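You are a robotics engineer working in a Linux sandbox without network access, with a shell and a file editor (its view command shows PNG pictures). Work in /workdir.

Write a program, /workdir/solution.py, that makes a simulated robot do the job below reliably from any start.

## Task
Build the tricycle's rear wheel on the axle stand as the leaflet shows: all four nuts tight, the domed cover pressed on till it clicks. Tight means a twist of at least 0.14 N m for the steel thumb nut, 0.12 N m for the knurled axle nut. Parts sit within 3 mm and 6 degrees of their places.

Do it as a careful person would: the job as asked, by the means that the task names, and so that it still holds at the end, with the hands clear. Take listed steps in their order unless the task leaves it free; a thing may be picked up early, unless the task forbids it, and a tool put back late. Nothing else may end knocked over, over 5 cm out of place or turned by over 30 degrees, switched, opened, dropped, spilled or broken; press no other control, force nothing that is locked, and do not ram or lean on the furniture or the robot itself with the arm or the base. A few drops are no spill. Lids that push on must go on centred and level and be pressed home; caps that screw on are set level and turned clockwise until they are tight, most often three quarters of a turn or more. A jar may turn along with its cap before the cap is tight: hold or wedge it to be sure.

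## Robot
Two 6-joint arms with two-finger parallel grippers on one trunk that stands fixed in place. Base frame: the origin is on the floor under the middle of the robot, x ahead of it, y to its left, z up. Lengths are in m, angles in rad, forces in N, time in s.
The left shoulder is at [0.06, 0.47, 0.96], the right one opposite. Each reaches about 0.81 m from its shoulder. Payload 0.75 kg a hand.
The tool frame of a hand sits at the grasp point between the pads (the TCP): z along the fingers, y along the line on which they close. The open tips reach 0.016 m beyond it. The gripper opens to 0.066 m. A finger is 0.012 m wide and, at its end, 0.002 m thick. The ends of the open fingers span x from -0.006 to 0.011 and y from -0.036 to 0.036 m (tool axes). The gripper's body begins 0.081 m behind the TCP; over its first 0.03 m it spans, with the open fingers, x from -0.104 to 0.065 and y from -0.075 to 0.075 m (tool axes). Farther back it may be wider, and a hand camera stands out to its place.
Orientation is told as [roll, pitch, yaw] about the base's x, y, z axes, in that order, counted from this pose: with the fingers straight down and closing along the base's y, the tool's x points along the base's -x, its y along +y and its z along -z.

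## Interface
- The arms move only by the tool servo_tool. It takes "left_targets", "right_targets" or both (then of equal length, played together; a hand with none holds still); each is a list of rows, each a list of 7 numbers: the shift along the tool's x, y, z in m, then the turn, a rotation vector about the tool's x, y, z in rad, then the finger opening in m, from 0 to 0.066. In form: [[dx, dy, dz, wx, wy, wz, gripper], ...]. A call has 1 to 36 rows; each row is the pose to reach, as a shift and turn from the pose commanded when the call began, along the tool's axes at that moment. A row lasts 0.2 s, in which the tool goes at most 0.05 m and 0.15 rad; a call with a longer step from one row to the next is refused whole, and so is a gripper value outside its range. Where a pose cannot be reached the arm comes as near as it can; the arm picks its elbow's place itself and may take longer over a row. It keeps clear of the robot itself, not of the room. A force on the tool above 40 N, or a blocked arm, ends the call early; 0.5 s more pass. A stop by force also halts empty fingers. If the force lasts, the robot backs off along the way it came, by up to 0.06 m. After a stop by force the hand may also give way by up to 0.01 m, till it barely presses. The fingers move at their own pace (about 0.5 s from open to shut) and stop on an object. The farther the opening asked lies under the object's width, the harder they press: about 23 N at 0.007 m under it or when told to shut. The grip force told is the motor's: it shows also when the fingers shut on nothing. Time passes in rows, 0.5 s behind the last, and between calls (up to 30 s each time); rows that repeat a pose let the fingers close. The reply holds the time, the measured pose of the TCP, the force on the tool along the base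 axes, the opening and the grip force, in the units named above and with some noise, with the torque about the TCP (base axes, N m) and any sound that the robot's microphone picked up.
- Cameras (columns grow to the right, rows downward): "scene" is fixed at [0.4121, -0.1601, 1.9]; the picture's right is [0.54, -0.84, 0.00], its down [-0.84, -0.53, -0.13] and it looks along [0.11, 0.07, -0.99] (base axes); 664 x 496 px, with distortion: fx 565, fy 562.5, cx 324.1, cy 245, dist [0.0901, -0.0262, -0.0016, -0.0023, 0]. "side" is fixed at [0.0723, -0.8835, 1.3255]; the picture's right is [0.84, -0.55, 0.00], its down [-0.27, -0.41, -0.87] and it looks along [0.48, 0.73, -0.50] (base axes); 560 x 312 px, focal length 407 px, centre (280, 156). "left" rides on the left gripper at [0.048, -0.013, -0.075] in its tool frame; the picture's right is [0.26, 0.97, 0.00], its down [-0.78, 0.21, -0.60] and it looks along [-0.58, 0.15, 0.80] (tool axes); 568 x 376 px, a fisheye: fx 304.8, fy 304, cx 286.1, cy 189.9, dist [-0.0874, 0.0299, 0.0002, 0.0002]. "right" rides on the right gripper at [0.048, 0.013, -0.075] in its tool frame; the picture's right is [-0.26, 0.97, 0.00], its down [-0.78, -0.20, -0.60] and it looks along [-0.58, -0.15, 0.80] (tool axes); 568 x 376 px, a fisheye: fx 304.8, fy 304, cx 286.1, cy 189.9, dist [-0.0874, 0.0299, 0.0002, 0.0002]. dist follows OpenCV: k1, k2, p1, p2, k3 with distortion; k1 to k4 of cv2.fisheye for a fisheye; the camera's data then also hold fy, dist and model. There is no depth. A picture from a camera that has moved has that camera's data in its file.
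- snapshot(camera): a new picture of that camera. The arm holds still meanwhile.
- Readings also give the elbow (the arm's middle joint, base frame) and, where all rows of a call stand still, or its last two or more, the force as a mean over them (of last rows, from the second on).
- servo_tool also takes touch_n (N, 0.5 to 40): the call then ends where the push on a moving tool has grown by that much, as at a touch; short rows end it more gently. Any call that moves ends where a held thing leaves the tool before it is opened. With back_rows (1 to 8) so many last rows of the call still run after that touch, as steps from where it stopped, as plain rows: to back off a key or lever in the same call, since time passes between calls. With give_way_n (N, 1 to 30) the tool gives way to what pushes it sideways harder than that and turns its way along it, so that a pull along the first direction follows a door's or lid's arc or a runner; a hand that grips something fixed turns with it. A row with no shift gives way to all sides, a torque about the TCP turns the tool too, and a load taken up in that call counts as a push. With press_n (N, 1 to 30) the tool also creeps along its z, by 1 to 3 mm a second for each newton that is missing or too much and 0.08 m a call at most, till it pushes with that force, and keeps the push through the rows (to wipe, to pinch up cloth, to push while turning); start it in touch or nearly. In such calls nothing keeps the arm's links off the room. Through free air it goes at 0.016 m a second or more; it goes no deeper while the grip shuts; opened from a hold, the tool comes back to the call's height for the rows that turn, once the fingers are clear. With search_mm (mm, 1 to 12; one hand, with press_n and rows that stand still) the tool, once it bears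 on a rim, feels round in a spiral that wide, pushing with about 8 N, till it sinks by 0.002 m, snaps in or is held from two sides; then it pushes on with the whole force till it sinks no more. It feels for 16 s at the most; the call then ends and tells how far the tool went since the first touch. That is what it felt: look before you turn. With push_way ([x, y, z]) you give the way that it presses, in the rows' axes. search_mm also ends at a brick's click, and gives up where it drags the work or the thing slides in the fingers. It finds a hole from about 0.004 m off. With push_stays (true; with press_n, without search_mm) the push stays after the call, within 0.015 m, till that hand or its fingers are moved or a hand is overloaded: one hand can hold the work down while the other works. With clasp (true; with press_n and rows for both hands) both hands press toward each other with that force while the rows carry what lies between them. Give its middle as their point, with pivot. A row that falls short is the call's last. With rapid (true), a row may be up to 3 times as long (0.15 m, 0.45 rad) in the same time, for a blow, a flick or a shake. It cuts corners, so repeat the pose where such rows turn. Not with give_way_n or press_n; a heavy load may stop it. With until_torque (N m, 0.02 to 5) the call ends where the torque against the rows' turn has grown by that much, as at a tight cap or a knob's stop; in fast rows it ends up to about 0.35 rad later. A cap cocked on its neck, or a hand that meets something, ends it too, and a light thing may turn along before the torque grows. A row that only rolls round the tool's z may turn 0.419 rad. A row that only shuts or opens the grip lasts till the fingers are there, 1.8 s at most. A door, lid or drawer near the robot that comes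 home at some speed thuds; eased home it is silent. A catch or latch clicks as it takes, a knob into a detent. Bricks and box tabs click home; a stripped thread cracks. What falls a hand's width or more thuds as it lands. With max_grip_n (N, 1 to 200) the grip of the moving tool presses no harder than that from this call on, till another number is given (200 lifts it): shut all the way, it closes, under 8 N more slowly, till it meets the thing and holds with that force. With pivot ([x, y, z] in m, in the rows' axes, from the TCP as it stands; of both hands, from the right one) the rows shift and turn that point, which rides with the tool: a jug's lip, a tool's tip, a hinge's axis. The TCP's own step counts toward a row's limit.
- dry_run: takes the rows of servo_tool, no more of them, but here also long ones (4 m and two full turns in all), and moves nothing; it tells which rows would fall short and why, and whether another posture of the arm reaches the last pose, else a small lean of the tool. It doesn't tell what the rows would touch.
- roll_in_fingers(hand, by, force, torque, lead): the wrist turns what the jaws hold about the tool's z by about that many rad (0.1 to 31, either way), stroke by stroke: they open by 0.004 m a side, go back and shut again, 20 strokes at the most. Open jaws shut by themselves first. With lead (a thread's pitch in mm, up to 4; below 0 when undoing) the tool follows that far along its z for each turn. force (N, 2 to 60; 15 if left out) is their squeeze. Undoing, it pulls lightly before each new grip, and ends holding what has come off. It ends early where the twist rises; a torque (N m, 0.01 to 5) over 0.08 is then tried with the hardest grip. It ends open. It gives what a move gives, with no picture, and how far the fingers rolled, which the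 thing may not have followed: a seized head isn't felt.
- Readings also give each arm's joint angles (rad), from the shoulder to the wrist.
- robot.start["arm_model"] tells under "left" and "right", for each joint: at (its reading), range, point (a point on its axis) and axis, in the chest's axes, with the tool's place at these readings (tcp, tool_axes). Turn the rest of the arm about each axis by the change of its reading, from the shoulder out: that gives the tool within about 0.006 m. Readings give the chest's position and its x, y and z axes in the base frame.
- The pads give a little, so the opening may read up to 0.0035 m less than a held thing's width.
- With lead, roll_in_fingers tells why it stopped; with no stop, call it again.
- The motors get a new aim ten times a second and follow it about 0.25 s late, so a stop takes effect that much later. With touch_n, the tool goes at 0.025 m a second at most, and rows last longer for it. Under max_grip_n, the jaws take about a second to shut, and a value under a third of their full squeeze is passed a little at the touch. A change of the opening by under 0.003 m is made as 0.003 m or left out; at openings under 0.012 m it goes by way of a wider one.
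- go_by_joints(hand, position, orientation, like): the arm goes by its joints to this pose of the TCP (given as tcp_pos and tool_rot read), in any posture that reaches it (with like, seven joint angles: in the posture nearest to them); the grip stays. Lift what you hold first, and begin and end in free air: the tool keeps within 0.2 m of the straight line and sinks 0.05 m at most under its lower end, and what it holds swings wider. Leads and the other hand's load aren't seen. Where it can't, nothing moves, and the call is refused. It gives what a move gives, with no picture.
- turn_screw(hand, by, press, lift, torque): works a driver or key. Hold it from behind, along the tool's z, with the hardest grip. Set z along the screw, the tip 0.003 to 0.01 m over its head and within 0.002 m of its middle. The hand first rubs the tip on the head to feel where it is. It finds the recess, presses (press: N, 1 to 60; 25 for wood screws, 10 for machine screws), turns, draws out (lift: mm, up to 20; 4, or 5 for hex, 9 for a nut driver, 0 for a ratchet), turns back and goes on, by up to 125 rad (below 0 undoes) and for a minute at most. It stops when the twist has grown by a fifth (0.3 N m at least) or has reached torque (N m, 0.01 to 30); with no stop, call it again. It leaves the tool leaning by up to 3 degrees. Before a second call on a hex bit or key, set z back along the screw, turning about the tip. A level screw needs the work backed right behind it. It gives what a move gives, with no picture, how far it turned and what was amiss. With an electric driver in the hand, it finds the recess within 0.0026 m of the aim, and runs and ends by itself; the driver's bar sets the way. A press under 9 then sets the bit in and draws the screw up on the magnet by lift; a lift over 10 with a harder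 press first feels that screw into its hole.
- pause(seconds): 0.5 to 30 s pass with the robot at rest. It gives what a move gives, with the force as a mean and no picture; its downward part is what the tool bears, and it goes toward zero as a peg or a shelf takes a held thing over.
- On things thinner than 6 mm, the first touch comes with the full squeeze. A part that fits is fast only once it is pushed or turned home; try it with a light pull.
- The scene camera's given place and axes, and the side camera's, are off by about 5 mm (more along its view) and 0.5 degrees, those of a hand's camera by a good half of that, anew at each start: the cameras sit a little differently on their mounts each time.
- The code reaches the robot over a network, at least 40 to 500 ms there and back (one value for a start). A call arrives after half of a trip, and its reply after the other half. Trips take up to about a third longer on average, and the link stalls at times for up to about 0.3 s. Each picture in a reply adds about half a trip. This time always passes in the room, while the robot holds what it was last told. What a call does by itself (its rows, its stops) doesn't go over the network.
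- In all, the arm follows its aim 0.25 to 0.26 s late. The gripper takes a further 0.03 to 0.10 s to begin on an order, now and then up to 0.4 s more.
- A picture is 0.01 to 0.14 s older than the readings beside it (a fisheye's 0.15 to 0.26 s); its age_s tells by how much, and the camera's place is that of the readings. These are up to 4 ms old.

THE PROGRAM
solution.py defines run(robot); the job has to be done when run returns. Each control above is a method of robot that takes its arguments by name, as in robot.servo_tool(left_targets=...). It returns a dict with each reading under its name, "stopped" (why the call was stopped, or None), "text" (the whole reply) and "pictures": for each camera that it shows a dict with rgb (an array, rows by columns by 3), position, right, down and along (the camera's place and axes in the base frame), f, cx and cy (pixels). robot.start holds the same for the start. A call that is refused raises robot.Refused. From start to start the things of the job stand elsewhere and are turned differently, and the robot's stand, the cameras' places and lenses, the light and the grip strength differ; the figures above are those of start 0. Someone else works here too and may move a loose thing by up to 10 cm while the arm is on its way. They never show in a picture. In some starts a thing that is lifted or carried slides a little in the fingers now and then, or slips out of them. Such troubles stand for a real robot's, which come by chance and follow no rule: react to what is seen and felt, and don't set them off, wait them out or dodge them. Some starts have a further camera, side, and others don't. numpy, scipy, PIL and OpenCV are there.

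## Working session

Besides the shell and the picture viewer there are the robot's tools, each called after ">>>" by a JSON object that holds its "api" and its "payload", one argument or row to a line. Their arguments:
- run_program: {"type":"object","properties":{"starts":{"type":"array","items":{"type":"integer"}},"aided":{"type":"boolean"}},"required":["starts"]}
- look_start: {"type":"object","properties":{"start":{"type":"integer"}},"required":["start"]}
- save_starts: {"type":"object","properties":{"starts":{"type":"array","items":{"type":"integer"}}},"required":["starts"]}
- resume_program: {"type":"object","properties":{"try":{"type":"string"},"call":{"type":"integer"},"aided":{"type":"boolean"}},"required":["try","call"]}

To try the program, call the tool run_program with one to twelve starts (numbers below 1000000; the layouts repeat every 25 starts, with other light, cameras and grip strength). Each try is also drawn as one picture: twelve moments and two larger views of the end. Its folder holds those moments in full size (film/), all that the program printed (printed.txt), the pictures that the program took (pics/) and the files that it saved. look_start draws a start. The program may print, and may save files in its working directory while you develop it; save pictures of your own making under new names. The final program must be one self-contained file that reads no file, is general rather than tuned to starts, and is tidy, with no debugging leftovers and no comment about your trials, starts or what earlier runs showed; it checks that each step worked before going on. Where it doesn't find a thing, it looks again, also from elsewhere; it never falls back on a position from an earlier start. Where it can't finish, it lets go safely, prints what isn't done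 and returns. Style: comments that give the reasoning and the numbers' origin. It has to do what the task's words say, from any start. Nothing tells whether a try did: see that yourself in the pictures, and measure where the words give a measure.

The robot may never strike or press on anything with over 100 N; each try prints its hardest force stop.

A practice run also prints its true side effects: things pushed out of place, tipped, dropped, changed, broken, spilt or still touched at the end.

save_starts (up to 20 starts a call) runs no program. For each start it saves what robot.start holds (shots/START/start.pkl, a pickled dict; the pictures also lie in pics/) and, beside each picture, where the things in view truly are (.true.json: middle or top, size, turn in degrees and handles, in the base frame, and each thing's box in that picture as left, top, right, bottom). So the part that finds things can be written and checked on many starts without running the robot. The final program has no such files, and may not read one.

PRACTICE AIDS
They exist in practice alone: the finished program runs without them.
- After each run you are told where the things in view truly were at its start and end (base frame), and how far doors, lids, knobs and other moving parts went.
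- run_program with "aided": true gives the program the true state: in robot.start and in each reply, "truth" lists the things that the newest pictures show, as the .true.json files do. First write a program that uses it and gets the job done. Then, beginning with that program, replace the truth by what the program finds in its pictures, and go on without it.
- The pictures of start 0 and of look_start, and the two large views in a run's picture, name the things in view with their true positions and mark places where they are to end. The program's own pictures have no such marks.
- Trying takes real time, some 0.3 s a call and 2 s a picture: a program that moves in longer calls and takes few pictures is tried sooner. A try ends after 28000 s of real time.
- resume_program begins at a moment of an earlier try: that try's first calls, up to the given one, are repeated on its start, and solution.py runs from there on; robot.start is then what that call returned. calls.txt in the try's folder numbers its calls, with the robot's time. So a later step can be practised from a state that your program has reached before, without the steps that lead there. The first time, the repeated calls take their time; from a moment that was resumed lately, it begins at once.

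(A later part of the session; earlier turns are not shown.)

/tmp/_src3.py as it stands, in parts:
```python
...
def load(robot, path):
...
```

```bash
cd /workdir && cat src/g_handle.py src/h_job.py
```

```text
# -------------------------------------------------------- taking and passing parts

PINCH = np.array([3.5, 0, 11]) * MM     # in the tool frame: where the toed-in fingertips press
TIP_CORNERS = FINGER[0][:2]
# For each part, in mm: the width that the fingers meet, the best height to pinch it at, and the
# height of what lies under the fingertips there (on the board, on the part or on the wheel).
GRIPS = {kind: np.array(sizes) * MM for kind, sizes in {
    "collar": (21.4, 7, 0), "studded disc": (21.6, 26, 12), "tyre": (19.3, 14, 8),
    "drilled disc": (32.2, 10, 2.7), "thumb nut": (19.8, 15.5, 0), "bush": (26, 15, 10), "washer": (39.2, 3, 0),
    "axle nut": (21, 9, 2), "cover": (38, 10, 2.5)}.items()}
TYRE_WALL = 76.3 * MM       # radius of the middle of the tyre's wall
PLAY = 14 * MM              # the fingers come down this much wider than the part
HOVER = 32 * MM             # height over a grasp from which the hand looks and comes down
SPINS = np.arange(0, 360, 10) * DEG


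def grasp(kind, spin, slant, side=1):
    """A part as it sits in the hand, taken with the fingers at `slant` to its axis.

    The tyre is too wide for the hand and is taken by its wall, on the hand's left or right `side`.
    """
    _, height, ledge = GRIPS[kind]
    R = leaning(spin, slant)
    p = -R @ PINCH + (side * TYRE_WALL * R[:, 1] if kind == "tyre" else 0)
    p[2] += max(height, ledge + 0.8 * MM - ((TIP_CORNERS - PINCH) @ R[2]).min())
    return Body(kind, -p @ R, R.T)


def hand_for(held, p, R):
    """The hand's pose that puts what it holds at the pose p, R."""
    R = R @ held.R.T
    return p - R @ held.p, R


def lowest_point(body):
    """Height of the lowest point of a part, however it is turned."""
    _, _, _, outer, z0, z1 = body.shape.tubes.T
    return body.p[2] + (np.minimum(z0 * body.axis[2], z1 * body.axis[2]) - outer * np.sin(body.tilt)).min()


def lowest_tip(p, R, opening):
    return p[2] + (TIP_CORNERS @ R[2]).min() - abs(R[2, 1]) * opening / 2


class Handler(Bench):
    """Finds parts, picks them up, and passes or turns them until the right hand holds them well."""

    def ease(self, arm, p, R, opening, but=None, rise=HOVER):
        """Up to 1: how well a hand reaches a pose from above and has room there; 0 or less: not at all."""
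        reach = (min(arm.slack(p, R), arm.slack(p + UP * rise, R)) - 0.015) / 0.3
        if reach <= 0:
            return 0.0
        room = (self.clearance(p, R, opening, but) - 1 * MM) / (4.5 * MM)
        return min(reach, room, 1) * (0.6 + 0.2 * np.cos(arm.solve(p, R)[[3, 5]]).sum())

    def best_seat(self, held, seats, rise):
        """Of the ways to put the held part on its seat, the easiest: (ease, the part's pose)."""
        opening = GRIPS[held.kind][0] + 8 * MM
        return max(((self.ease(self.right, *hand_for(held, seat.p, seat.R), opening, rise=rise), seat)
                    for seat in seats), key=lambda way: way[0])

    def grasps(self, arm, part, slants):
        """The grasps that this arm can take on a part where it lies: (ease, slant, the part in the hand)."""
        opening = GRIPS[part.kind][0] + PLAY
        for slant, spin, side in itertools.product(slants, SPINS, (1, -1) if part.kind == "tyre" else (1,)):
            held = grasp(part.kind, spin, slant, side)
            p, R = hand_for(held, part.p, part.R)
            if R[2, 2] > -0.55 or abs(R[2, 1]) > 0.3:       # from above, and closing about level
                continue
            floor = max(self.floor(p + R @ (PINCH + ACROSS * s * opening / 2)) for s in (1, -1))
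            short = max(floor + 0.5 * MM - lowest_tip(p, R, opening), 0)
            if short < 3 * MM:
                held.p = held.p - UP * short @ R
                ease = self.ease(arm, p + UP * short, R, opening, part)
                if ease > 0:
                    yield ease * (1 - 2 * abs(R[2, 1])) * (1 - short / (6 * MM)), slant, held

    def locate(self, kind):
        """The part of this kind, freshly seen from close by; if it was moved, it is sought again."""
        for _ in range(5):
            parts = [body for body in self.loose if body.kind == kind]
            if not parts:
                self.survey()
                continue
            part = max(parts, key=lambda body: body.merit)
            arm = self.nearer_arm(part.p)
            self.loose.remove(part)
            for distance in (0.12 + RADIUS[kind], 0.25):
                self.loose.append(part)
                view = self.look_at(arm, part.middle, distance)
                self.loose.remove(part)
                if view is None:
                    continue
                found = self.recognise(view, part.middle, SMALL if kind in SMALL else (kind,))
                if found:
                    self.note(found)
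                else:
                    self.spot_big(view)
                    self.spot_small(view)
                if found and found.kind == kind and found in self.loose:
                    found.views = [view]
                    return found
                if any(body.kind == kind for body in self.loose) and kind != "thumb nut":
                    break
        raise Trouble(f"the {kind} is nowhere to be seen")

    def pick(self, arm, part, held, giver=None):
        """Take a part with this grasp. False if it had moved or did not come along."""
        width = GRIPS[part.kind][0]
        p, R = hand_for(held, part.p, part.R)
        if not giver:
            self.rest(self.other(arm))
        arm.opening = width + PLAY
        self.cross_to(arm, p + UP * HOVER, R, rest=2)
        view, seen = self.look(arm), part.copy()
        self.refine(seen, [view], part.resting, self.things(part), (6, 4, 3, 2, 1.5))
        if seen.match < 0.4 or norm(seen.p - part.p) > 5 * MM:
            print(f"the {part.kind} is not as it was seen", seen.all_round, (seen.p - part.p) / MM)
            return False
        self.refine(seen, [view] + part.views, False, self.things(part), (2, 1.5), steady=part.resting)
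        print("pick", part.kind, "moved", (seen.p - part.p) / MM, "match %.2f" % seen.match, "tilt %.1f" % (seen.tilt / DEG))
        p = p + seen.middle - part.middle
        arm.settle(p + UP * 12 * MM, R, 1.5 * MM, 2, 0.012)
        arm.settle(p, R, np.array([1, 1, 0.5]) * MM, 3, 0.005)
        print("  at", (arm.pose()[0] - p) @ leaning(azimuth_of(-R[:, 0]), 0) / MM, rotvec(arm.pose()[1] @ R.T) / DEG)
        p0 = arm.pose()[0]
        arm.grip(0)
        p, R = arm.pose()
        arm.held = Body(part.kind, (seen.p - p) @ R, R.T @ seen.R)
        arm.held.p -= ACROSS * ((arm.held.p + arm.held.axis * GRIPS[part.kind][1])[1] if part.kind != "tyre" else 0)
        print("  width %.1f of %.1f" % (arm.width / MM, width / MM), arm.reply[arm.side + "_gripper_force"], (p - p0) / MM)
        self.loose.remove(part)
        if giver:
            giver.grip(width + PLAY)
            giver.move(giver.pose()[0] + UP * 0.05, giver.pose()[1], 0.015, rest=0)
            self.rest(giver)
        else:
            arm.move(p + UP * HOVER, R, 0.012, rest=2)
        return self.check_hold(arm, self.look(arm))

    def check_hold(self, arm, view):
        """Measure how the part sits in the hand, where it may have slid or swung; False if it is gone."""
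        p, R = arm.hand_in(view)
        held, best = arm.held, (-np.inf,)
        x, z = np.mgrid[-7:7.1:0.7, -7:7.1:1.0].reshape(2, -1) * MM
        shifts = np.c_[x, 0 * x, z] @ R.T
        for pivot in (0, -0.1, 0.1, -0.2, 0.2):
            swung = turn(ACROSS * pivot)
            body = Body(held.kind, p + R @ (PINCH + swung @ (held.p - PINCH)), R @ swung @ held.R)
            local, _, normal, _ = visible_edges(view, body, spacing=5)
            if len(local):
                score = edge_agreement(view, view.edges(), view.project(body.p + local @ body.R.T + shifts[:, None]), normal)
                score -= 5 * np.hypot(x, z) + 0.2 * abs(pivot)
                best = max(best, (score.max(), body.p + shifts[score.argmax()], body.R), key=lambda trial: trial[0])
        body = expect(Body(held.kind, p + R @ held.p, R @ held.R), 1.5 * MM, 0.1, 0.03)
        if len(best) > 1:
            body.p, body.R = best[1:]
        fit([view], [body], (3, 2, 1.5))
        new = Body(body.kind, (body.p - p) @ R, R.T @ body.R)
        print("  hold: match %.2f/%.2f n %d" % (body.match, body.all_round, body.seen), "shift", (new.middle - arm.held.middle) @ R.T @ leaning(azimuth_of(-R[:, 0]), 0) @ FINGERS_DOWN / MM,
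              "turn", rotvec(new.R @ arm.held.R.T) / DEG, "width %.1f" % (arm.width / MM))
        if body.match > 0.4:
            arm.held = new
        return arm.width > GRIPS[body.kind][0] - 6 * MM

    def free_spots(self, kind):
        """Places on the board that both hands reach and nothing lies near, the best first."""
        x, y = np.mgrid[-0.12:0.121:0.02, -0.36:0.361:0.02].reshape(2, -1)
        X = self.board.p + np.c_[x, y, 0 * x] @ self.board.R.T
        room = np.min([body.shape.distance((X + UP * 0.008 - body.p) @ body.R)
                       for body in self.standing()]
                      + [np.linalg.norm(X - place, axis=1) - 0.015 for place in self.doubtful()], 0) - RADIUS[kind]
        far = np.linalg.norm((X - self.right.shoulder)[:, :2], axis=1)
        return X, np.minimum(room / 0.045, 1) - np.abs(far - 0.62) / 0.2 - 9 * (room < 0.012) - 9 * (far > 0.7)

    def way_down(self, arm, held):
        """The best way to stand a held part on a free spot, as upright as the hand allows: merit, pose."""
        opening = GRIPS[held.kind][0] + PLAY
        spots, merit = self.free_spots(held.kind)
        merit -= np.maximum(np.linalg.norm((spots - arm.shoulder)[:, :2], axis=1) - 0.62, 0) / 0.1
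        best = (-np.inf, None, None)
        upright = -rotvec(swing(FINGERS_DOWN @ held.axis, UP))[1]
        for lean in np.clip(upright + np.array([0, 8, -8]) * DEG, -31 * DEG, 50 * DEG):
            for i, azimuth in itertools.product(np.argsort(-merit)[:10], SPINS[::2]):
                R = leaning(azimuth, lean)
                body = Body(held.kind, R @ held.p, R @ held.R)
                if merit[i] + 1 - 2 * body.tilt > best[0]:
                    p = spots[i] - body.middle * (1, 1, 0) - UP * min(lowest_point(body), lowest_tip(np.zeros(3), R, 0))
                    ease = self.ease(arm, p, R, opening)
                    if ease > 0 and merit[i] + ease - 2 * body.tilt > best[0]:
                        best = (merit[i] + ease - 2 * body.tilt, p, R)
        return best

    def set_down(self, arm):
        held, opening = arm.held, GRIPS[arm.held.kind][0] + PLAY
        _, p, R = self.way_down(arm, held)
        if p is None:
            raise Trouble(f"there is no place to put the {held.kind} down")
        self.cross_to(arm, p + UP * 20 * MM, R, rest=2)
        self.check_hold(arm, self.look(arm))
        arm.settle(p, R, np.array([3, 3, 0.7]) * MM, 3, 0.006)
        print("  down", (arm.pose()[0] - p) / MM)
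        if arm.pose()[0][2] > p[2] + 4 * MM:    # something is in the way
            self.strange.append(p + R @ held.middle)
            arm.move(p + UP * HOVER, R, 0.015, rest=0)
            return self.set_down(arm)
        body, = self.held(arm)
        arm.held = None
        arm.grip(opening)
        self.loose.append(body)
        arm.move(p + UP * HOVER, R, 0.015, rest=0)

    def hand_over(self, seats, rise):
        """The tyre is too big for any free spot, so it goes from the left hand to the right in the air."""
        left, right = self.arms
        centre, apart = np.array([0.47, 0, self.board.p[2] + 0.13]), 38 * DEG
        for _ in range(2):      # the second time with its sag in the fingers known
            self.cross_to(left, *hand_for(left.held, centre, turn(UP * (-apart - bearing(left.held.R.T)))), rest=2)
            self.check_hold(left, self.look(left))
        tyre, = self.held(left)
        tyre.views, left.held = [], None
        self.loose.append(tyre)
        ways = [grasp("tyre", apart - azimuth_of(tyre.R[:, 0]), slant, -1) for slant in np.arange(20, 51, 5) * DEG]
        held = max(ways, key=lambda held: min(self.ease(right, *hand_for(held, tyre.p, tyre.R), 0, tyre),
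                                              self.best_seat(held, seats, rise)[0]))
        return self.pick(right, tyre, held, left)

    def take(self, kind, seats, rise):
        """Get a part into the right hand, held so that it can be put on one of the seats."""
        for _ in range(8):
            part = self.locate(kind)
            seat_ease, ways = {}, []
            for ease, slant, held in self.grasps(self.right, part, np.arange(0, 51, 5) * DEG):
                key = (slant, held.p[1] > 0.03, bearing(held.R.T) if kind.endswith("disc") else 0)
                if key not in seat_ease:
                    seat_ease[key] = self.best_seat(held, seats, rise)[0]
                if seat_ease[key] > 0:
                    ways.append((min(ease, seat_ease[key]) + 0.2 * ease - 0.3 * slant, slant, held))
            if ways:
                merit, slant, held = max(ways, key=lambda way: way[0])
                print("take", kind, "merit %.2f slant %.0f" % (merit, slant / DEG))
                if self.pick(self.right, part, held):
                    return
                continue
            if kind == "tyre":
                ways = [(ease - abs(slant - 30 * DEG), held) for ease, slant, held in
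                        self.grasps(self.left, part, np.arange(20, 51, 5) * DEG) if held.p[1] < 0]
                if self.pick(self.left, part, max(ways, key=lambda way: way[0])[1]) and self.hand_over(seats, rise):
                    return
                continue
            # Out of the right hand's reach, or lying askew: stand it somewhere better first.
            ways = []
            for arm in self.arms:
                best = {}
                for ease, slant, held in self.grasps(arm, part, np.arange(-170, 181, 10) * DEG):
                    best[slant] = max(best.get(slant, (0, None)), (ease, held), key=lambda way: way[0])
                ways += [(ease + self.way_down(arm, held)[0], slant, arm, held) for slant, (ease, held) in best.items()]
            if not ways:
                raise Trouble(f"neither hand can get at the {kind}")
            merit, slant, arm, held = max(ways, key=lambda way: way[0])
            print("relay", kind, arm.side, "merit %.2f slant %.0f" % (merit, slant / DEG))
            if self.pick(arm, part, held):
                self.set_down(arm)
        raise Trouble(f"the {kind} could not be picked up")


# ------------------------------------------------------------ building the wheel

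AXLE_TOP = 92.8 * MM


class Job(Handler):

    def over_axle(self, kind, height, spins=SPINS):
        return [Body(kind, self.axle + UP * height, turn(UP * spin)) for spin in spins]

    def line_up(self, seat, rise, over):
        """Bring the held part over its seat, checking by eye."""
        arm = self.right
        self.cross_to(arm, *hand_for(arm.held, seat.p + UP * over, seat.R), rest=2)
        for gap in (7, 3):
            self.check_hold(arm, self.look(arm))
            p, R = hand_for(arm.held, seat.p + UP * (rise + gap * MM), seat.R)
            arm.settle(p, R, np.array([0.8, 0.8, 2]) * MM, 2, 0.008)
            self.tell(seat, "lined")

    def tell(self, seat, tag):
        arm = self.right
        body, = self.held(arm)
        F = leaning(azimuth_of(-arm.pose()[1][:, 0]), 0) @ FINGERS_DOWN
        r = arm.reply
        print("  [%d] %s" % (self.robot.n, tag), (body.p - seat.p) @ F / MM, "tilt", rotvec(body.R @ seat.R.T) @ F / DEG,
              "F", np.array(r.get("right_mean force", r["right_ft_force"])) @ F, "T", np.array(r["right_torque"]) @ F * 100, "w %.1f" % (arm.width / MM))

    def sink(self, seat, height, step):
        arm = self.right
        p, R = hand_for(arm.held, seat.p + UP * height, seat.R)
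        arm.move(p, R, step, free=False, rest=2)
        self.tell(seat, "sink %.0f" % (height / MM))
        return arm.pose()[0][2] - p[2]

    def wiggle(self, seat, radius, push):
        """Stir the held part round its seat's axis under a light push, so that it finds its way on."""
        arm = self.right
        p, R = hand_for(arm.held, seat.p, seat.R)
        p[2] = arm.pose()[0][2] - push
        shares = np.arange(1, 17) / 16
        arm.follow([arm.solve(p + radius * np.sin(np.pi * s) * heading(4 * np.pi * s), R) for s in shares], free=False, rest=2)
        self.tell(seat, "wiggle")
        return arm.pose()[0][2] - p[2]

    def enter(self, seat):
        """Count a part as built."""
        if seat.kind == "studded disc":
            self.wheel.R = seat.R
        self.wheel.shape.add(seat.shape, (seat.p - self.wheel.p) @ self.wheel.R)
        self.built.append(seat.kind)

    def let_go(self, seat, rise):
        arm = self.right
        p, R = arm.pose()
        arm.grip(GRIPS[seat.kind][0] + 10 * MM)
        self.enter(seat)
        arm.held = None
        arm.move(p + UP * rise, R, 0.015, rest=2)

    def around(self, nut, azimuth, slant):
        """The hand's pose on a nut, facing that way."""
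        return hand_for(grasp(nut.kind, azimuth, slant), nut.p, np.eye(3))

    def sweep(self, nut, most=50 * DEG):
        """The slant at which the hand can swing widest round a nut: slant, first and last azimuth."""
        best, outward = (0, 0, 0), azimuth_of(nut.p - self.right.shoulder)
        for slant in np.arange(25, 51, 5) * DEG:
            azimuths = outward + np.arange(most, -most - 0.01, -5 * DEG)
            free = [self.ease(self.right, *self.around(nut, a, slant), GRIPS[nut.kind][0] + 10 * MM, rise=5 * MM) > 0.1
                    for a in azimuths]
            print(slant / DEG, ''.join('.#'[int(f)] for f in free))
            for ok, run in itertools.groupby(zip(azimuths, free), key=lambda item: item[1]):
                run = [a for a, _ in run]
                if ok and run[0] - run[-1] > best[1] - best[2]:
                    best = (slant, run[0], run[-1])
        return best

    def swing_round(self, nut, slant, first, last, **options):
        arm = self.right
        n = int(abs(last - first) / 0.125) + 1
        return arm.follow([arm.solve(*self.around(nut, first + (last - first) * s, slant)) for s in eased(n)], **options)
```

```bash
cd /workdir && cat dev/harness.py build.sh last.sh dev/lib3.py dev/replay.py; ls exp
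```

```text
# ===================================================================== dev harness
import pickle, os, time, sys, traceback
np.set_printoptions(precision=1, suppress=True, linewidth=200)
NAME={'black axle collar':'collar','studded wheel disc':'studded disc','solid tyre':'tyre','drilled wheel disc':'drilled disc','nylon wheel bush':'bush','thick axle washer':'washer','steel thumb nut':'thumb nut','knurled axle nut':'axle nut','domed axle cover':'cover','axle stand':'stand','wheel board':'board'}


class Log:
    def __init__(s, robot):
        s.r, s.start, s.Refused, s.n, s.log, s.truth, s.t = robot, robot.start, robot.Refused, 0, [], {}, 0
        s.pic = 0
        s.take(robot.start)

    def take(s, rep):
        s.t = rep.get('t', s.t)
        s.last_truth = rep.get('truth') or []
        for t in s.last_truth:
            if t['name'] not in s.truth: s.truth[t['name']] = t

    def __getattr__(s, n):
        if n.startswith('__'): raise AttributeError(n)
        def f(**kw):
            rep = getattr(s.r, n)(**kw)
            s.n += 1
            s.take(rep)
            s.log.append(dict(n=s.n, call=n, kw=kw, rep={k: v for k, v in rep.items() if k != 'pictures'}))
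            if rep.get('stopped'): print('   [%d] stopped: %s' % (s.n, rep['stopped']))
            if 'sound' in rep.get('text', '').lower() or 'heard' in rep.get('text','').lower(): print('   [%d] %s' % (s.n, [l for l in rep['text'].split('\n') if 'sound' in l.lower() or 'heard' in l.lower()]))
            return rep
        return f


class Pk(pickle.Pickler):
    def persistent_id(s, o):
        if isinstance(o, Log): return ('robot',)
        if isinstance(o, View) and not getattr(o, 'keep', 0): return ('none',)
        if isinstance(o, Shape) and any(v is o for v in SHAPES.values()): return ('shape', [k for k, v in SHAPES.items() if v is o][0])
        if isinstance(o, type) and o.__name__ in ('Shape', 'Bench', 'Handler', 'Arm', 'Body', 'View', 'Job') : return ('class', o.__name__)
        return None


class Upk(pickle.Unpickler):
    def persistent_load(s, i):
        return None if i[0] == 'none' else s.robot if i[0] == 'robot' else SHAPES[i[1]] if i[0] == 'shape' else globals()[i[1]]


def save(b, tag):
    with open('state_%s.pkl' % tag, 'wb') as f: Pk(f).dump((b, b.robot.n, b.robot.truth))
    print('== state %s at call %d, t=%.0f, cpu=%.0f' % (tag, b.robot.n, b.robot.t, time.process_time()))


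def load(robot, path):
    u = Upk(open(path, 'rb')); u.robot = robot
    b, n, truth = u.load()
    if robot is not None: robot.n, robot.truth = n, truth
    if not hasattr(b, 'wheel'):
        old, b.built, b.wheel = b.built, [], Body('wheel', b.axle)
        for x in old:
            if x.kind == 'tyre': x.p[2] = b.axle[2] + 39.4 * MM
            b.enter(x)
    return b


def true_of(b, p):
    w = b.robot.truth['thick axle washer']['centre']
    S = np.array([w[0] + 0.15, w[1] - 0.23, 0.7487])
    yaw = wrap(azimuth_of(b.board.R[:, 0]), np.pi)
    return S + turn(-UP * yaw) @ (p - b.axle)


def compare(b, things):
    for t in things:
        k = NAME.get(t['name'])
        if k in (None, 'stand', 'board'): continue
        c = [x for x in b.loose if x.kind == k]
        x = min(c, key=lambda x: norm(true_of(b, x.middle) - t['centre']), default=None)
        if x is None or norm(true_of(b, x.middle) - t['centre']) > 0.03: print('   MISSING', k, t['centre'], t.get('tilt'))
        else:
            e = (true_of(b, x.middle) - t['centre']) * 1e3
            tl = x.tilt / DEG
            if k in EITHER_WAY_UP: tl = min(tl, 180 - tl)
            if norm(e[:2]) > 2 or abs(e[2]) > 2.5 or abs(tl - (t.get('tilt') or 0)) > 4: print('   %s err %s tilt %.0f/%s m %.2f' % (k, e, tl, t.get('tilt'), x.match))
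    if len(b.loose + b.built) != 11: print('   count', len(b.loose + b.built), [x.kind for x in b.loose])


def show(view, bodies, name, scale=2, crop=None, hiders=(), gain=1.0):
    im = np.clip(view.rgb[..., ::-1] * gain, 0, 255).astype(np.uint8)
    x0, y0, x1, y1 = [int(c) for c in crop] if crop is not None else (0, 0, view.width, view.height)
    x0 = max(x0, 0); y0 = max(y0, 0)
    im = cv2.resize(im[y0:y1, x0:x1], None, fx=scale, fy=scale, interpolation=cv2.INTER_CUBIC)
    for i, b in enumerate(bodies):
        l, uv, n, num = visible_edges(view, b, list(bodies) + list(hiders))
        for u in uv:
            c = ((u - (x0, y0) + 0.5) * scale - 0.5)
            cv2.circle(im, (int(c[0] * 16), int(c[1] * 16)), 12 if scale >= 2 else 8, [(255, 255, 0), (255, 0, 255), (0, 255, 0), (0, 255, 255)][i % 4], -1, cv2.LINE_AA, 4)
    if name: cv2.imwrite(name + '.jpg', im, [cv2.IMWRITE_JPEG_QUALITY, 92])
    return im


_look = Bench.look
def look(self, arm, *a, **k):
    view = _look(self, arm, *a, **k)
    view.call = self.robot.n
    with open('view_%03d.pkl' % view.call, 'wb') as f:
        v = copy.copy(view); v.rgb = np.clip(v.rgb, 0, 255).astype(np.uint8); v.smooth = v.field = None; v.keep = 1
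        Pk(f).dump((v, self))
    return view
Bench.look = look


class Tee:
    """everything goes to out.txt; only lines that start with ! are printed"""
    def __init__(s, out): s.out, s.f, s.buf = out, open('out.txt', 'w'), ''
    def write(s, t):
        s.f.write(t); s.f.flush(); s.buf += t
        while '\n' in s.buf:
            line, s.buf = s.buf.split('\n', 1)
            if line.startswith('!'): s.out.write(line + '\n')
    def flush(s): pass


def run(robot):
    pickle.dump(robot.start, open('start.pkl', 'wb'))
    robot = Log(robot)
    sys.stdout = Tee(sys.stdout)
    try:
        go(robot)
    except Exception:
        traceback.print_exc(file=sys.stdout); print('! crashed', traceback.format_exc().split('\n')[-2])
    finally:
        pickle.dump(robot.log, open('log.pkl', 'wb'))
        print('end: calls %d t=%.0f cpu=%.0f' % (robot.n, robot.t, time.process_time()))


def begin(robot, cls):
    b = cls(robot)
    if not all([a.calibrate_mount(robot.start['pictures'][a.side]) for a in b.arms]): print('! mount failed')
    for a in b.arms: b.rest(a)
    pic = robot.snapshot(camera='scene')['pictures']['scene']
    T = robot.last_truth
    if not b.find_board(pic): print('! no board'); raise Trouble()
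    b.survey()
    if T: compare(b, T)
    save(b, 'survey')
    return b



def snap(b, tag):
    """scene picture, for the truth"""
    b.robot.snapshot(camera='scene')
    tru(b, tag)

def tru(b, tag):
    for t in b.robot.last_truth:
        if NAME.get(t['name']) not in (None, 'stand', 'board') and norm(np.array(t['centre'][:2]) - true_of(b, b.axle)[:2]) < 0.09:
            print('  truth', tag, NAME[t['name']], (np.array(t['centre']) - true_of(b, b.axle)) * 1e3, 'yaw', t['yaw'], 'tilt', t['tilt'], np.array(t['foot_top_z']) * 1e3 - 748.7)

_check_hold = Handler.check_hold
def check_hold(b, arm, view, *a, **k):
    kind = arm.held.kind
    r = _check_hold(b, arm, view, *a, **k)
    if arm.held and getattr(b.robot, 'last_truth', None):
        h = b.held(arm)[0]; e = true_of(b, h.middle)
        for t in b.robot.last_truth:
            if NAME.get(t['name']) == kind and (kind != 'thumb nut' or norm(e - t['centre']) < 0.015):
                print('    est-truth', (e - t['centre']) * 1e3, 'tilt %.1f/%s' % (h.tilt / DEG, t['tilt']))
    return r
Handler.check_hold = check_hold

def nut_truth(b, nut, tag=''):
    for t in b.robot.last_truth:
        if NAME.get(t['name']) == nut.kind and norm((true_of(b, nut.middle) - t['centre'])[:2]) < 0.015:
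            print('    nut', tag, (np.array(t['centre']) - true_of(b, nut.middle)) * 1e3, 'yaw', t['yaw'], 'tilt', t['tilt'], np.array(t['foot_top_z']) * 1e3 - 748.7,
                  'wheel', [u['yaw'] for u in b.robot.last_truth if NAME.get(u['name']) == 'drilled disc'])
            return t
#!/bin/bash
# build.sh [experiment file]: with an experiment, the dev harness is appended
cd /workdir
if [ -n "$1" ]; then cat src/*.py dev/harness.py "$1" > solution.py; else cat src/*.py > solution.py; fi
python3 -c "import ast;ast.parse(open('solution.py').read())" && wc -l solution.py
#!/bin/bash
cd /workdir; ls -d runs/* | tail -1
import sys,glob,json,pickle,os,time
sys.path.insert(0,'/workdir/dev')
from plot import *
_src='\n'.join(open(f).read() for f in sorted(glob.glob('/workdir/src/*.py'))+['/workdir/dev/harness.py'])
open('/tmp/_src3.py','w').write(_src)
exec(compile(_src,'/tmp/_src3.py','exec'),globals())
Bench.look=_look
def load_view(f):
    u=Upk(open(f,'rb')); u.robot=None; v,b=u.load()
    v.rgb=v.rgb.astype(np.float32); v.smooth=cv2.GaussianBlur(v.rgb,(0,0),0.6); return v,b
def views_of(run): return sorted(glob.glob(run+'/view_*.pkl'))
def load_pic(f):
    d=json.load(open(f[:-4]+'.json')); d['rgb']=cv2.imread(f)[...,::-1].copy(); return d
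def pics(run,cam=None):
    return sorted(glob.glob(run+'/pics/*_%s.png'%(cam or '*')),key=lambda f:int(os.path.basename(f).split('_')[0]))
def start_truth(s):
    d={}
    for f in glob.glob(f'/workdir/shots/{s%25}/pics/*.true.json'):
        for t in json.load(open(f))['things']: d[(t['name'],tuple(t['centre']))]=t
    return list(d.values())
def label(im,text):
    cv2.putText(im,text,(3,14),0,0.5,(0,0,0),3); cv2.putText(im,text,(3,14),0,0.5,(0,255,255),1); return im
from lib3 import *
class Replay:
    """feeds the recorded pictures of a run to the present perception code"""
    def __init__(s,run):
        s.run=run; s.log=pickle.load(open(run+'/log.pkl','rb')); s.start=pickle.load(open(run+'/start.pkl','rb')); s.truth={}; s.n=0
        s.files=[f for f in pics(run) if not os.path.basename(f).startswith('000')]
        for t in start_truth(int(run.split('start')[-1])): s.truth[t['name']]=t
    def shots(s):
        last=s.start; k=0
        for e in s.log:
            if e['call']=='snapshot':
                yield e['kw']['camera'],last,load_pic(s.files[k]); k+=1
            else: last=e['rep']
    def snapshot(s,camera): return {'pictures':{camera:s.pic}}
def replay(run,spot=True,n=99):
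    r=Replay(run); b=Bench(r); views=[]
    for a in b.arms: a.calibrate_mount(r.start['pictures'][a.side])
    for cam,rep,pic in r.shots():
        if len(views)>=n: break
        if cam=='scene':
            if b.stand is None and not b.find_board(pic): print(run,'NO BOARD'); return b,[]
        elif cam in('left','right'):
            a=getattr(b,cam); a.read(rep); r.pic=pic; v=b.look(a); views.append(v)
            v.arm=a
    for v in views*spot:
        b.place(v.arm,v)
        if v.placed: b.spot_big(v); b.spot_small(v)
    return b,views
e1.py
e10.py
e11.py
e12.py
e13.py
e14.py
e15.py
e2.py
e3.py
e4.py
e5.py
e6.py
e7.py
e8.py
e9.py
```

```bash
cd /workdir && cat exp/e11.py exp/e12.py exp/e13.py exp/e14.py exp/e15.py | head -300; ls runs | tail -12; cat tmp/j7.py | head -80
```

```text
def go(robot):
    b = load(robot, '/workdir/runs/023_start0/state_tn_run.pkl')
    arm = b.right
    nut = b.nut
    slant = 30 * DEG
    F = turn(UP * 33 * DEG)
    def rep(tag):
        r = arm.reply; p, R = arm.pose(); a = bearing(R)
        d = (p - b.around(nut, a, slant)[0]) @ F / MM
        robot.snapshot(camera='right')
        T = robot.last_truth
        n = [t['yaw'] for t in T if NAME.get(t['name']) == 'thumb nut' and t['centre'][2] > 0.79]; w = [t['yaw'] for t in T if NAME.get(t['name']) == 'drilled disc']
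        print(' [%d] %s az %.1f' % (robot.n, tag, a / DEG), d, 'F', np.array(r.get('right_mean force', r['right_ft_force'])) @ F, 'T', np.array(r['right_torque']) @ F * 100, 'w %.1f' % (arm.width / MM), 'nut', n, 'wheel', w, 'aim-q', (arm.aim - arm.q) * 1e3)
    near = azimuth_of(arm.shoulder - b.axle)
    def at(theta): return Body('thumb nut', np.r_[(b.axle + STUD_CIRCLE * heading(near + theta))[:2], nut.p[2]])
    def theta():
        p, R = arm.pose(); return wrap(azimuth_of(p + R @ PINCH - b.axle) - near)
    for ut in (0.15, 0.2, None):
        th = theta(); az = bearing(arm.pose()[1]); print('theta', th / DEG)
        nut.p = at(th).p
        arm.move(*b.around(nut, az, slant), free=False); rep('relaxed')
        arm.grip(30 * MM)
        n = 12
        arm.follow([arm.solve(*b.around(at(th + (0.25 - th) * s), az + (65 * DEG - az) * s, slant)) for s in eased(n)])
        nut.p = at(0.15).p
        arm.move(*b.around(nut, 65 * DEG, slant)); rep('caged back')
        arm.grip(0); rep('gripped')
        b.swing_round(nut, slant, 65 * DEG, 0 * DEG, free=False, **({'until_torque': ut} if ut else {})); rep('turned')
    th = theta(); az = bearing(arm.pose()[1]); nut.p = at(th).p
    arm.move(*b.around(nut, az, slant), free=False); rep('relaxed')
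    arm.grip(26 * MM)
    arm.follow([arm.solve(*b.around(at(th + (-62 * DEG - th) * s), az + (10 * DEG - az) * s, slant + 10 * DEG * s)) for s in eased(12)])
    nut.p = at(-62 * DEG).p; rep('pushed round')
    b.wheel.R = turn(UP * (near - 60 * DEG))
    b.enter(Body('thumb nut', at(-60 * DEG).p + UP * 1 * MM))
    arm.move(arm.pose()[0] + UP * 0.05, arm.pose()[1], rest=2)
    v = b.look(arm); print(v.placed, v.match, wrap(azimuth_of(b.wheel.R[:, 0]) - near) / DEG)
    snap(b, 'end')
    save(b, 'tn1')
    for kind, H, entry in (('bush', 57.7, 92.8), ('washer', 75.7, 92.8)):
        seats = b.over_axle(kind, H * MM); rise = (entry - H) * MM
        b.take(kind, seats, rise + 14 * MM)
        ease, seat = b.best_seat(arm.held, seats, rise + 14 * MM)
        print('ease', ease); assert ease > 0
        b.line_up(seat, rise, rise + 14 * MM)
        for h in [rise - 9 * MM] + [x * MM for x in (14, 4, -3) if x * MM < rise - 12 * MM]:
            lag = b.sink(seat, h, 0.004)
            if lag > 5 * MM:
                lag = b.wiggle(seat, 1.5 * MM, 6 * MM)
        b.check_hold(arm, b.look(arm)); tru(b, 'held')
        b.let_go(seat, 0.05)
        b.look(arm)
        snap(b, 'end')
        save(b, kind)

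def go(robot):
    b = load(robot, '/workdir/runs/025_start0/state_tn1.pkl')
    arm = b.right
    for kind, H, entry in (('bush', 58.3, 92.8), ('washer', 76.3, 92.8), ('axle nut', 81.3, 92.8)):
        seats = b.over_axle(kind, H * MM); rise = (entry - H) * MM
        b.take(kind, seats, rise + 14 * MM)
        ease, seat = b.best_seat(arm.held, seats, rise + 14 * MM)
        print('ease', ease, bearing(hand_for(arm.held, seat.p, seat.R)[1]) / DEG); assert ease > 0
        b.line_up(seat, rise, rise + 14 * MM)
        for h in [rise - 5 * MM] + [x * MM for x in (22, 14, 6, 0, -6) if x * MM < rise - 8 * MM]:
            lag = b.sink(seat, h, 0.004)
            b.check_hold(arm, b.look(arm)); tru(b, 'held')
            if lag > 5 * MM and h > 0:
                lag = b.wiggle(seat, 1.5 * MM, 6 * MM)
            if lag > 5 * MM and kind == 'axle nut': break
        b.seat = seat
        if kind == 'axle nut':
            save(b, 'an_on'); break
        b.let_go(seat, 0.05)
        b.look(arm)
        snap(b, 'end')
        save(b, kind)

def go(robot):
    b = load(robot, '/workdir/runs/026_start0/state_washer.pkl')
    arm = b.right
    kind, H, entry = 'axle nut', 81.3, 92.8
    seats = b.over_axle(kind, H * MM); rise = (entry - H) * MM
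    b.take(kind, seats, rise + 14 * MM)
    ease, seat = b.best_seat(arm.held, seats, rise + 14 * MM)
    print('ease', ease, bearing(hand_for(arm.held, seat.p, seat.R)[1]) / DEG); assert ease > 0
    b.line_up(seat, rise, rise + 14 * MM)
    for h in (8, 4, 0, -3):
        lag = b.sink(seat, h * MM, 0.004)
        b.check_hold(arm, b.look(arm)); nut_truth(b, seat)
        if lag > 5 * MM: break
    b.seat = seat
    save(b, 'an_on')
    print(b.sweep(b.held(arm)[0]))

def go(robot):
    b = load(robot, '/workdir/runs/027_start0/state_an_on.pkl')
    arm = b.right
    nut = Body('axle nut', b.axle + UP * 89 * MM)
    slant = 42 * DEG; first, last = 70 * DEG, -4 * DEG
    F = turn(UP * 33 * DEG)
    def rep(tag):
        r = arm.reply; p, R = arm.pose(); a = bearing(R)
        d = (p - b.around(nut, a, slant)[0]) @ F / MM
        robot.snapshot(camera='right')
        T = robot.last_truth
        n = [(t['yaw'], round(t['foot_top_z'][0] * 1e3 - 748.7, 1), t['tilt']) for t in T if NAME.get(t['name']) == 'axle nut']; w = [t['yaw'] for t in T if NAME.get(t['name']) in ('drilled disc', 'stand', 'washer')]
        print(' [%d] %s az %.1f' % (robot.n, tag, a / DEG), d, 'F', np.array(r.get('right_mean force', r['right_ft_force'])) @ F, 'T', np.array(r['right_torque']) @ F * 100, 'w %.1f' % (arm.width / MM), 'nut', n, w, 'aim-q', (arm.aim - arm.q)[3:] * 1e3)
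    az = bearing(arm.pose()[1]); slant = 35 * DEG
    b.swing_round(nut, slant, az, 0, free=False); rep('first')
    az = 0; slant = 42 * DEG; high = 0
    for k in range(44):
        arm.grip(31 * MM)
        b.swing_round(nut, slant, az, first)
        arm.grip(0)
        nut.p[2] = max(nut.p[2] - 1.25 * MM * 74 / 360, b.axle[2] + 81 * MM)
        ok = b.swing_round(nut, slant, first, last, free=False, until_torque=(0.06, 0.1, 0.14, 0.18, 0.22, 5, 5)[high]); rep('turned %d' % k)
        az = bearing(arm.pose()[1])
        if k == 27: save(b, 'k27')
        if not ok or high >= 3: high += 1
        if high > 6: break
    arm.grip(31 * MM)
    arm.held = None
    b.enter(Body('axle nut', b.axle + UP * 81.3 * MM))
    arm.move(arm.pose()[0] + UP * 0.04, arm.pose()[1], rest=2)
    b.look(arm)
    snap(b, 'end')
    save(b, 'an_tight')

def go(robot):
    b = load(robot, '/workdir/runs/028_start0/state_an_tight.pkl')
    arm = b.right
    b.axle = b.axle + (0, 0.003, 0); b.wheel.p = b.axle; b.stand.p = b.stand.p + (0, 0.003, 0)
    kind, H, entry = 'cover', 82, 94
    seats = b.over_axle(kind, H * MM); rise = (entry - H) * MM
    b.take(kind, seats, rise + 14 * MM)
    ease, seat = b.best_seat(arm.held, seats, rise + 14 * MM)
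    print('ease', ease, bearing(hand_for(arm.held, seat.p, seat.R)[1]) / DEG); assert ease > 0
    b.line_up(seat, rise, rise + 14 * MM)
    b.seat = seat
    save(b, 'cover_lined')
    for h in (8, 4, 0, -5, -10, -15, -20, -25, -30, -35, -40):
        lag = b.sink(seat, h * MM, 0.006)
        print('     lag %.1f' % (lag / MM), [l for l in arm.reply['text'].split('\n') if not l.startswith(('left', 'right', 't:', 'chest'))][:3])
        b.check_hold(arm, b.look(arm)); nut_truth(b, seat)
    b.sink(seat, 0, 0.01)
    b.let_go(seat, 0.05)
    b.look(arm)
    snap(b, 'end')
    save(b, 'cover')
018_start0
019_start0
020_start0
021_start0
022_start0
023_start0
024_start0
025_start0
026_start0
027_start0
028_start0
029_start0
import sys; sys.path.insert(0,'dev')
from lib3 import *
H=pickle.load(open('tmp/hist.pkl','rb'))
class R0: start=pickle.load(open('runs/011_start0/start.pkl','rb'))
arms={s:Arm(R0,s) for s in('left','right')}
u,f,h=arms['left'].links
groups={}; rows=[]
for run,hh in H.items():
    g=run if int(run[5:8])<11 else 'runs/011_start0'
    st=pickle.load(open(g+'/start.pkl','rb'))
    for d in hh:
        arm=arms[d['side']]; p0=np.array(st[d['side']+'_tcp_pos'])
        p,R,J=arm.chain(d['A'][-1]); JG=np.linalg.solve(J,np.block([[np.eye(3),-skew(p-p0)],[np.zeros((3,3)),np.eye(3)]]))
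        gi=groups.setdefault((g,d['side']),(len(groups),st[d['side']+'_tool_rot']))[0]
        for j in range(6):
            A=np.vstack([d['a0'],d['A']])[:,j]
            if len(A)<3 or abs(A[-1]-A[-2])>1e-4 or len(A)==19: continue
            dif=np.diff(A); nz=dif[abs(dif)>2e-4]
            if not len(nz): continue
            s=np.sign(nz[-1]); k=len(nz)
            while k>0 and np.sign(nz[k-1])==s: k-=1
            if abs(nz[k:].sum())<(0.025,0.045,0.03,0.02,0.02,0.02)[j]: continue
            q=d['q']; fa=f*np.sin(q[1]+q[2]); re=u*np.sin(q[1])+fa
            hx=np.sin(q[1]+q[2])*np.sin(q[3])*np.sin(q[4]); hp=np.sin(q[1]+q[2])*np.cos(q[4])+np.cos(q[1]+q[2])*np.cos(q[3])*np.sin(q[4])
            dz=arm.chain(q)[2][2,j]; lever=-dz; feat={0:[1,0,0],1:[1,lever-0.5,0],2:[1,lever-0.3,0],3:[1,lever,0],4:[1,lever,0],5:[1,0,0]}[j]
            rows.append((gi,j,int(s>0),feat,JG[j],(A[-1]-q[j]-JG[j,3:]@np.array(st[d['side']+'_tool_rot']))*1e3))
n=len(groups); N=36+6*n
X=np.zeros((len(rows),N)); y=np.array([r[5] for r in rows])
for i,(gi,j,s,feat,JG,_) in enumerate(rows):
    X[i,6*j+3*s:6*j+3*s+3]=feat; X[i,36+6*gi:42+6*gi]=-JG
prior=np.r_[np.ones(36)/100,np.tile([1/8]*3+[1]*3,n)]*3
w=np.ones(len(y))
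for _ in range(10):
    c=np.linalg.lstsq(np.vstack([X*w[:,None],np.diag(prior)]),np.r_[y*w,np.zeros(N)],rcond=None)[0]; e=y-X@c; w=1/np.sqrt(1+(e/4)**2)
js=np.array([r[1] for r in rows])
for j in range(6): print(j,c[6*j:6*j+6],'std %.1f mad %.1f'%(e[js==j].std(),1.48*np.median(abs(e[js==j]))))
for (g,s),(gi,rot) in groups.items(): print(g,s,sum(r[0]==gi for r in rows),c[36+6*gi:42+6*gi],'start rot',np.array(rot)*1e3)
```

View /workdir/start0/pics/000_scene.png

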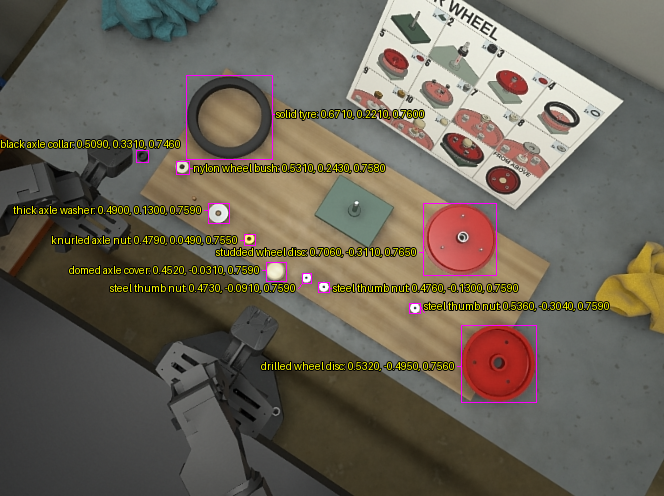

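```bash
cd /workdir && cp -r src old/src_before_rewrite && cat runs/025_start0/out.txt | cut -c1-220 | head -40; echo; cat exp/e9.py exp/e10.py | head -90
```

```text
theta -13.84934159502086
 [364] relaxed az -10.3 [0.6 0.  0.1] F [ 9.7  0.8 -0.6] T [ -5.2  14.1 -10. ] w 18.7 nut [-87.0] wheel [-12.0] aim-q [  4.1 -31.1   6.2 -13.3  -2.8   5. ]
 [368] caged back az 64.7 [ 0.1 -0.   0.3] F [-4.8  0.6  0.8] T [1.6 6.1 8. ] w 29.8 nut [-72.0] wheel [2.0] aim-q [  2.    0.6  -5.  -15.7  -5.5   1.5]
 [370] gripped az 65.0 [-0.7  2.7 -0.2] F [-8.4  0.2  3.5] T [  1.8 -11.9   0. ] w 18.7 nut [-69.0] wheel [6.0] aim-q [ -1.9  -0.4  -3.7 -14.6 -11.1   0.1]
   [371] stopped: stopped in row 5 (right hand): the torque grew by the amount asked; the commanded pose is now the measured one
 [372] turned az 41.9 [ 0.4 19.2 -0.3] F [-2.5 -0.2  0.8] T [-7.1 -7.3 -9. ] w 18.7 nut [-91.0] wheel [-15.0] aim-q [0. 0. 0. 0. 0. 0.]
theta -16.315502853359362
 [374] relaxed az 42.3 [-0.9  0.1 -0.1] F [-5.9  0.7 -1.9] T [13.  -0.1  7. ] w 18.7 nut [-91.0] wheel [-15.0] aim-q [ -0.    2.1  -6.2 -11.7  -6.2  10.7]
 [378] caged back az 65.3 [-0.6 -3.1 -1.1] F [-1.   0.9  1.2] T [4.7 1.7 6. ] w 29.5 nut [-65.0] wheel [12.0] aim-q [ 5.4  6.8  4.5 -5.1 -7.4 12.4]
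 [380] gripped az 65.2 [-0.9 -2.8 -1.4] F [-2.4 -0.   2.1] T [-2.1 -7.   5. ] w 18.7 nut [-64.0] wheel [12.0] aim-q [ 4.8  6.2  5.3 -3.5 -9.5  9.2]
 [382] turned az 2.3 [ 1.1 24.2  1.1] F [-2.   3.3 -0.5] T [13.7 10.2 22. ] w 18.7 nut [-100.0] wheel [-21.0] aim-q [-30.5   7.6  -3.7 -18.4   1.3  13.1]
theta -22.64147243757057
 [384] relaxed az 2.4 [-0.9  0.4  1. ] F [-12.9   2.5   2.2] T [  6. -11.   7.] w 18.7 nut [-99.0] wheel [-20.0] aim-q [-29.4  10.4  -7.9 -10.8  -7.8  -4.1]
 [388] caged back az 64.8 [ 0.7 -0.4  0. ] F [ 9.4 -1.9 -1.1] T [2.1 7.  7. ] w 29.8 nut [-71.0] wheel [8.0] aim-q [  4.2 -17.7   7.6  -1.   -8.    2.7]
 [390] gripped az 64.9 [0.2 1.  0.3] F [ 6.3 -1.2 -0.4] T [1.9 1.1 3. ] w 18.7 nut [-70.0] wheel [9.0] aim-q [  2.7 -16.    5.1  -3.1  -8.9   4.6]
 [392] turned az 2.5 [ 2.4 21.   1. ] F [-3.9  2.8 -0.7] T [ 8.1 -4.1 27. ] w 18.7 nut [-100.0] wheel [-18.0] aim-q [-24.4  10.8  -4.1 -22.4   8.   21.1]
 [394] relaxed az 3.0 [ 1.  -0.2  0.8] F [-9.5 -0.9  2.2] T [ 7.6 -8.5 -7. ] w 18.7 nut [-99.0] wheel [-18.0] aim-q [  3.3   7.1   3.5  -7.5 -11.1   5.2]
 [397] pushed round az 9.9 [-0.  -3.8  0.8] F [ 0.5 -0.8  2.2] T [-2.9  6.6 -3. ] w 25.9 nut [-131.0] wheel [-50.0] aim-q [ 10.7   8.3  14.9 -10.1 -11.3  14.8]
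True 0.7182093298124408 -52.74670644124215
  truth end studded disc [ 1.   1.  52.3] yaw 71.0 tilt 0 [36.3 68.3]
  truth end tyre [ 1.   0.  50.3] yaw 44.0 tilt 0 [39.3 61.3]
  truth end drilled disc [ 1.   0.  58.3] yaw -50.0 tilt 0 [50.3 66.3]
  truth end thumb nut [-40.   15.   63.3] yaw -132.0 tilt 0 [53.3 73.3]
== state tn1 at call 400, t=723, cpu=1
relay bush left merit 1.78 slant 30
pick bush moved [ 0.1 -0.1 -0.1] match 0.71 tilt 0.1
  at [-0.4 -0.2 -0.8] [-0.2  0.   0.1]
  width 25.0 of 26.0 22.9 [ 0.2  0.5 -0.5]
  hold: match 0.70/0.63 n 141 shift [0.6 0.2 0.2] turn [ 0.3  1.3 -0.2] width 25.0
    est-truth [-1.4 -1.2 -0.3] tilt 1.2/0
  hold: match 0.75/0.68 n 138 shift [ 0.2  0.1 -0.3] turn [ 0.5 -1.  -0.3] width 25.0
    est-truth [-0.4 -0.9 -0.6] tilt 0.3/1
  down [1.1 0.2 3.3]
relay bush right merit 2.25 slant 30
pick bush moved [ 0.5  0.4 -0.7] match 0.70 tilt 0.0
  at [-0.7  1.5 -1.2] [-0.  -0.1  0.2]
  width 24.2 of 26.0 22.8 [-0.7  0.5  0.1]
  hold: match 0.67/0.64 n 126 shift [ 0.9 -0.7  0.3] turn [-0.2 -0.   0.1] width 24.2
    est-truth [-0.1  0.6 -1.7] tilt 0.0/0
  hold: match 0.55/0.52 n 129 shift [-0.3 -0.1  0.2] turn [ 0.1  0.3 -0.1] width 24.2


def go(robot):
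    b = load(robot, '/workdir/runs/022_start0/state_tn_run.pkl')
    arm = b.right
    nut = b.nut
    slant = 30 * DEG; first, last = 78 * DEG, -12 * DEG
    def rep(tag):
        r = arm.reply; p, R = arm.pose(); a = bearing(R)
        F = turn(UP * 33 * DEG)
        d = (p - b.around(nut, a, slant)[0]) @ F / MM
        print(' [%d] %s az %.0f' % (robot.n, tag, a / DEG), d, 'F', np.array(r['right_ft_force']) @ F, 'T', np.array(r['right_torque']) @ F * 100, 'w %.1f' % (arm.width / MM))
        return d
    for k in range(14):
        save(b, 'k%d' % k)
        b.swing_round(nut, slant, first, last, free=False); d = rep('turned')
        robot.snapshot(camera='right'); t = nut_truth(b, b.seat)
        if t: nut.p[2] = b.axle[2] + t['foot_top_z'][1] - 0.020 - 0.7487 - 1 * MM
        if norm(d) > 8: break
        arm.grip(30 * MM)
        b.swing_round(nut, slant, last, first)
        arm.grip(0)
    for i in range(3):
        arm.read(robot.pause(seconds=1)); rep('pause'); print(arm.reply['text'][:600]) if i == 0 else 0
    snap(b, 'end')
    save(b, 'tn_run')

def go(robot):
    b = load(robot, '/workdir/runs/023_start0/state_tn_run.pkl')
    arm = b.right
    nut = b.nut
    slant = 30 * DEG; first, last = 78 * DEG, -12 * DEG
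    F = turn(UP * 33 * DEG)
    def rep(tag):
        r = arm.reply; p, R = arm.pose(); a = bearing(R)
        d = (p - b.around(nut, a, slant)[0]) @ F / MM
        robot.snapshot(camera='right')
        T = robot.last_truth
        n = [t['yaw'] for t in T if NAME.get(t['name']) == 'thumb nut' and t['centre'][2] > 0.79]; w = [t['yaw'] for t in T if NAME.get(t['name']) == 'drilled disc']
        print(' [%d] %s az %.1f' % (robot.n, tag, a / DEG), d, 'F', np.array(r.get('right_mean force', r['right_ft_force'])) @ F, 'T', np.array(r['right_torque']) @ F * 100, 'w %.1f' % (arm.width / MM), 'nut', n, 'wheel', w, 'aim-q', (arm.aim - arm.q) * 1e3)
    q0 = arm.aim.copy()
    for d in range(10, 101, 10):
        p, R, J = arm.chain(arm.q)
        f = -F[:, 1] * d * 0.1
        arm.send([q0 + J[:3].T @ f / STIFFNESS] * 4); rep('push %.0f N' % (d * 0.1))
    arm.send([q0] * 4); rep('relax')
    snap(b, 'end')
```

```bash
cd /workdir && python3 -c "
import pickle
L=pickle.load(open('runs/029_start0/log.pkl','rb'))
for e in L:
    if e['rep'].get('heard'): print(e['n'],repr(e['rep']['heard']))
print([k for k in L[5]['rep']], [k for k in L[-1]['rep']])
"; tail -c 1500 runs/029_start0/printed.txt; ls runs/029_start0 | head -30; cat exp/e6.py | head -50
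```

```text
740 'snap'
['stopped', 'text', 't', 'left_tcp_pos', 'left_tool_rot', 'left_ft_force', 'left_torque', 'left_gripper_width', 'left_gripper_force', 'left_joint angles', 'left_elbow', 'right_tcp_pos', 'right_tool_rot', 'right_ft_force', 'right_torque', 'right_gripper_width', 'right_gripper_force', 'right_joint angles', 'right_elbow', "right joints allow a turn about the tool's z of", 'chest position', 'chest axes', 'truth'] ['stopped', 'text', 'taken', 'truth']
calls.txt
film
film.png
log.pkl
out.txt
pics
printed.txt
solution.py
start.pkl
state_cover.pkl
state_cover_lined.pkl
view_712.pkl
view_714.pkl
view_722.pkl
view_724.pkl
view_727.pkl
view_731.pkl
view_733.pkl
view_735.pkl
view_737.pkl
view_739.pkl
view_741.pkl
view_743.pkl
view_745.pkl
view_747.pkl
view_749.pkl
view_751.pkl
view_755.pkl

def go(robot):
    b = load(robot, '/workdir/runs/017_start0/state_tyre_done.pkl')
    arm = b.right
    R = leaning(0.6, 0.72); p = b.axle + UP * 0.13
    arm.move(p, R, rest=0)
    def pr(tag): print(tag, 't %.1f' % robot.t, 'q', (arm.q - q0) * 1e3, 'aim-q', (arm.aim - arm.q) * 1e3, 'p', (arm.pose()[0] - p) * 1e3)
    q0 = arm.solve(p, R); pr('moved')
    for i in range(4): arm.read(robot.pause(seconds=0.5)); pr('pause')
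    for i in range(4): arm.send([arm.aim]); pr('same ')
    for j, d in ((4, 3), (4, -3), (3, 4), (1, 4), (1, -6), (2, 4), (2, -5)):
        for i in range(6):
            a = arm.aim.copy(); a[j] += d * 1e-3
            arm.send([a]); pr('j%d%+d' % (j, d))
```

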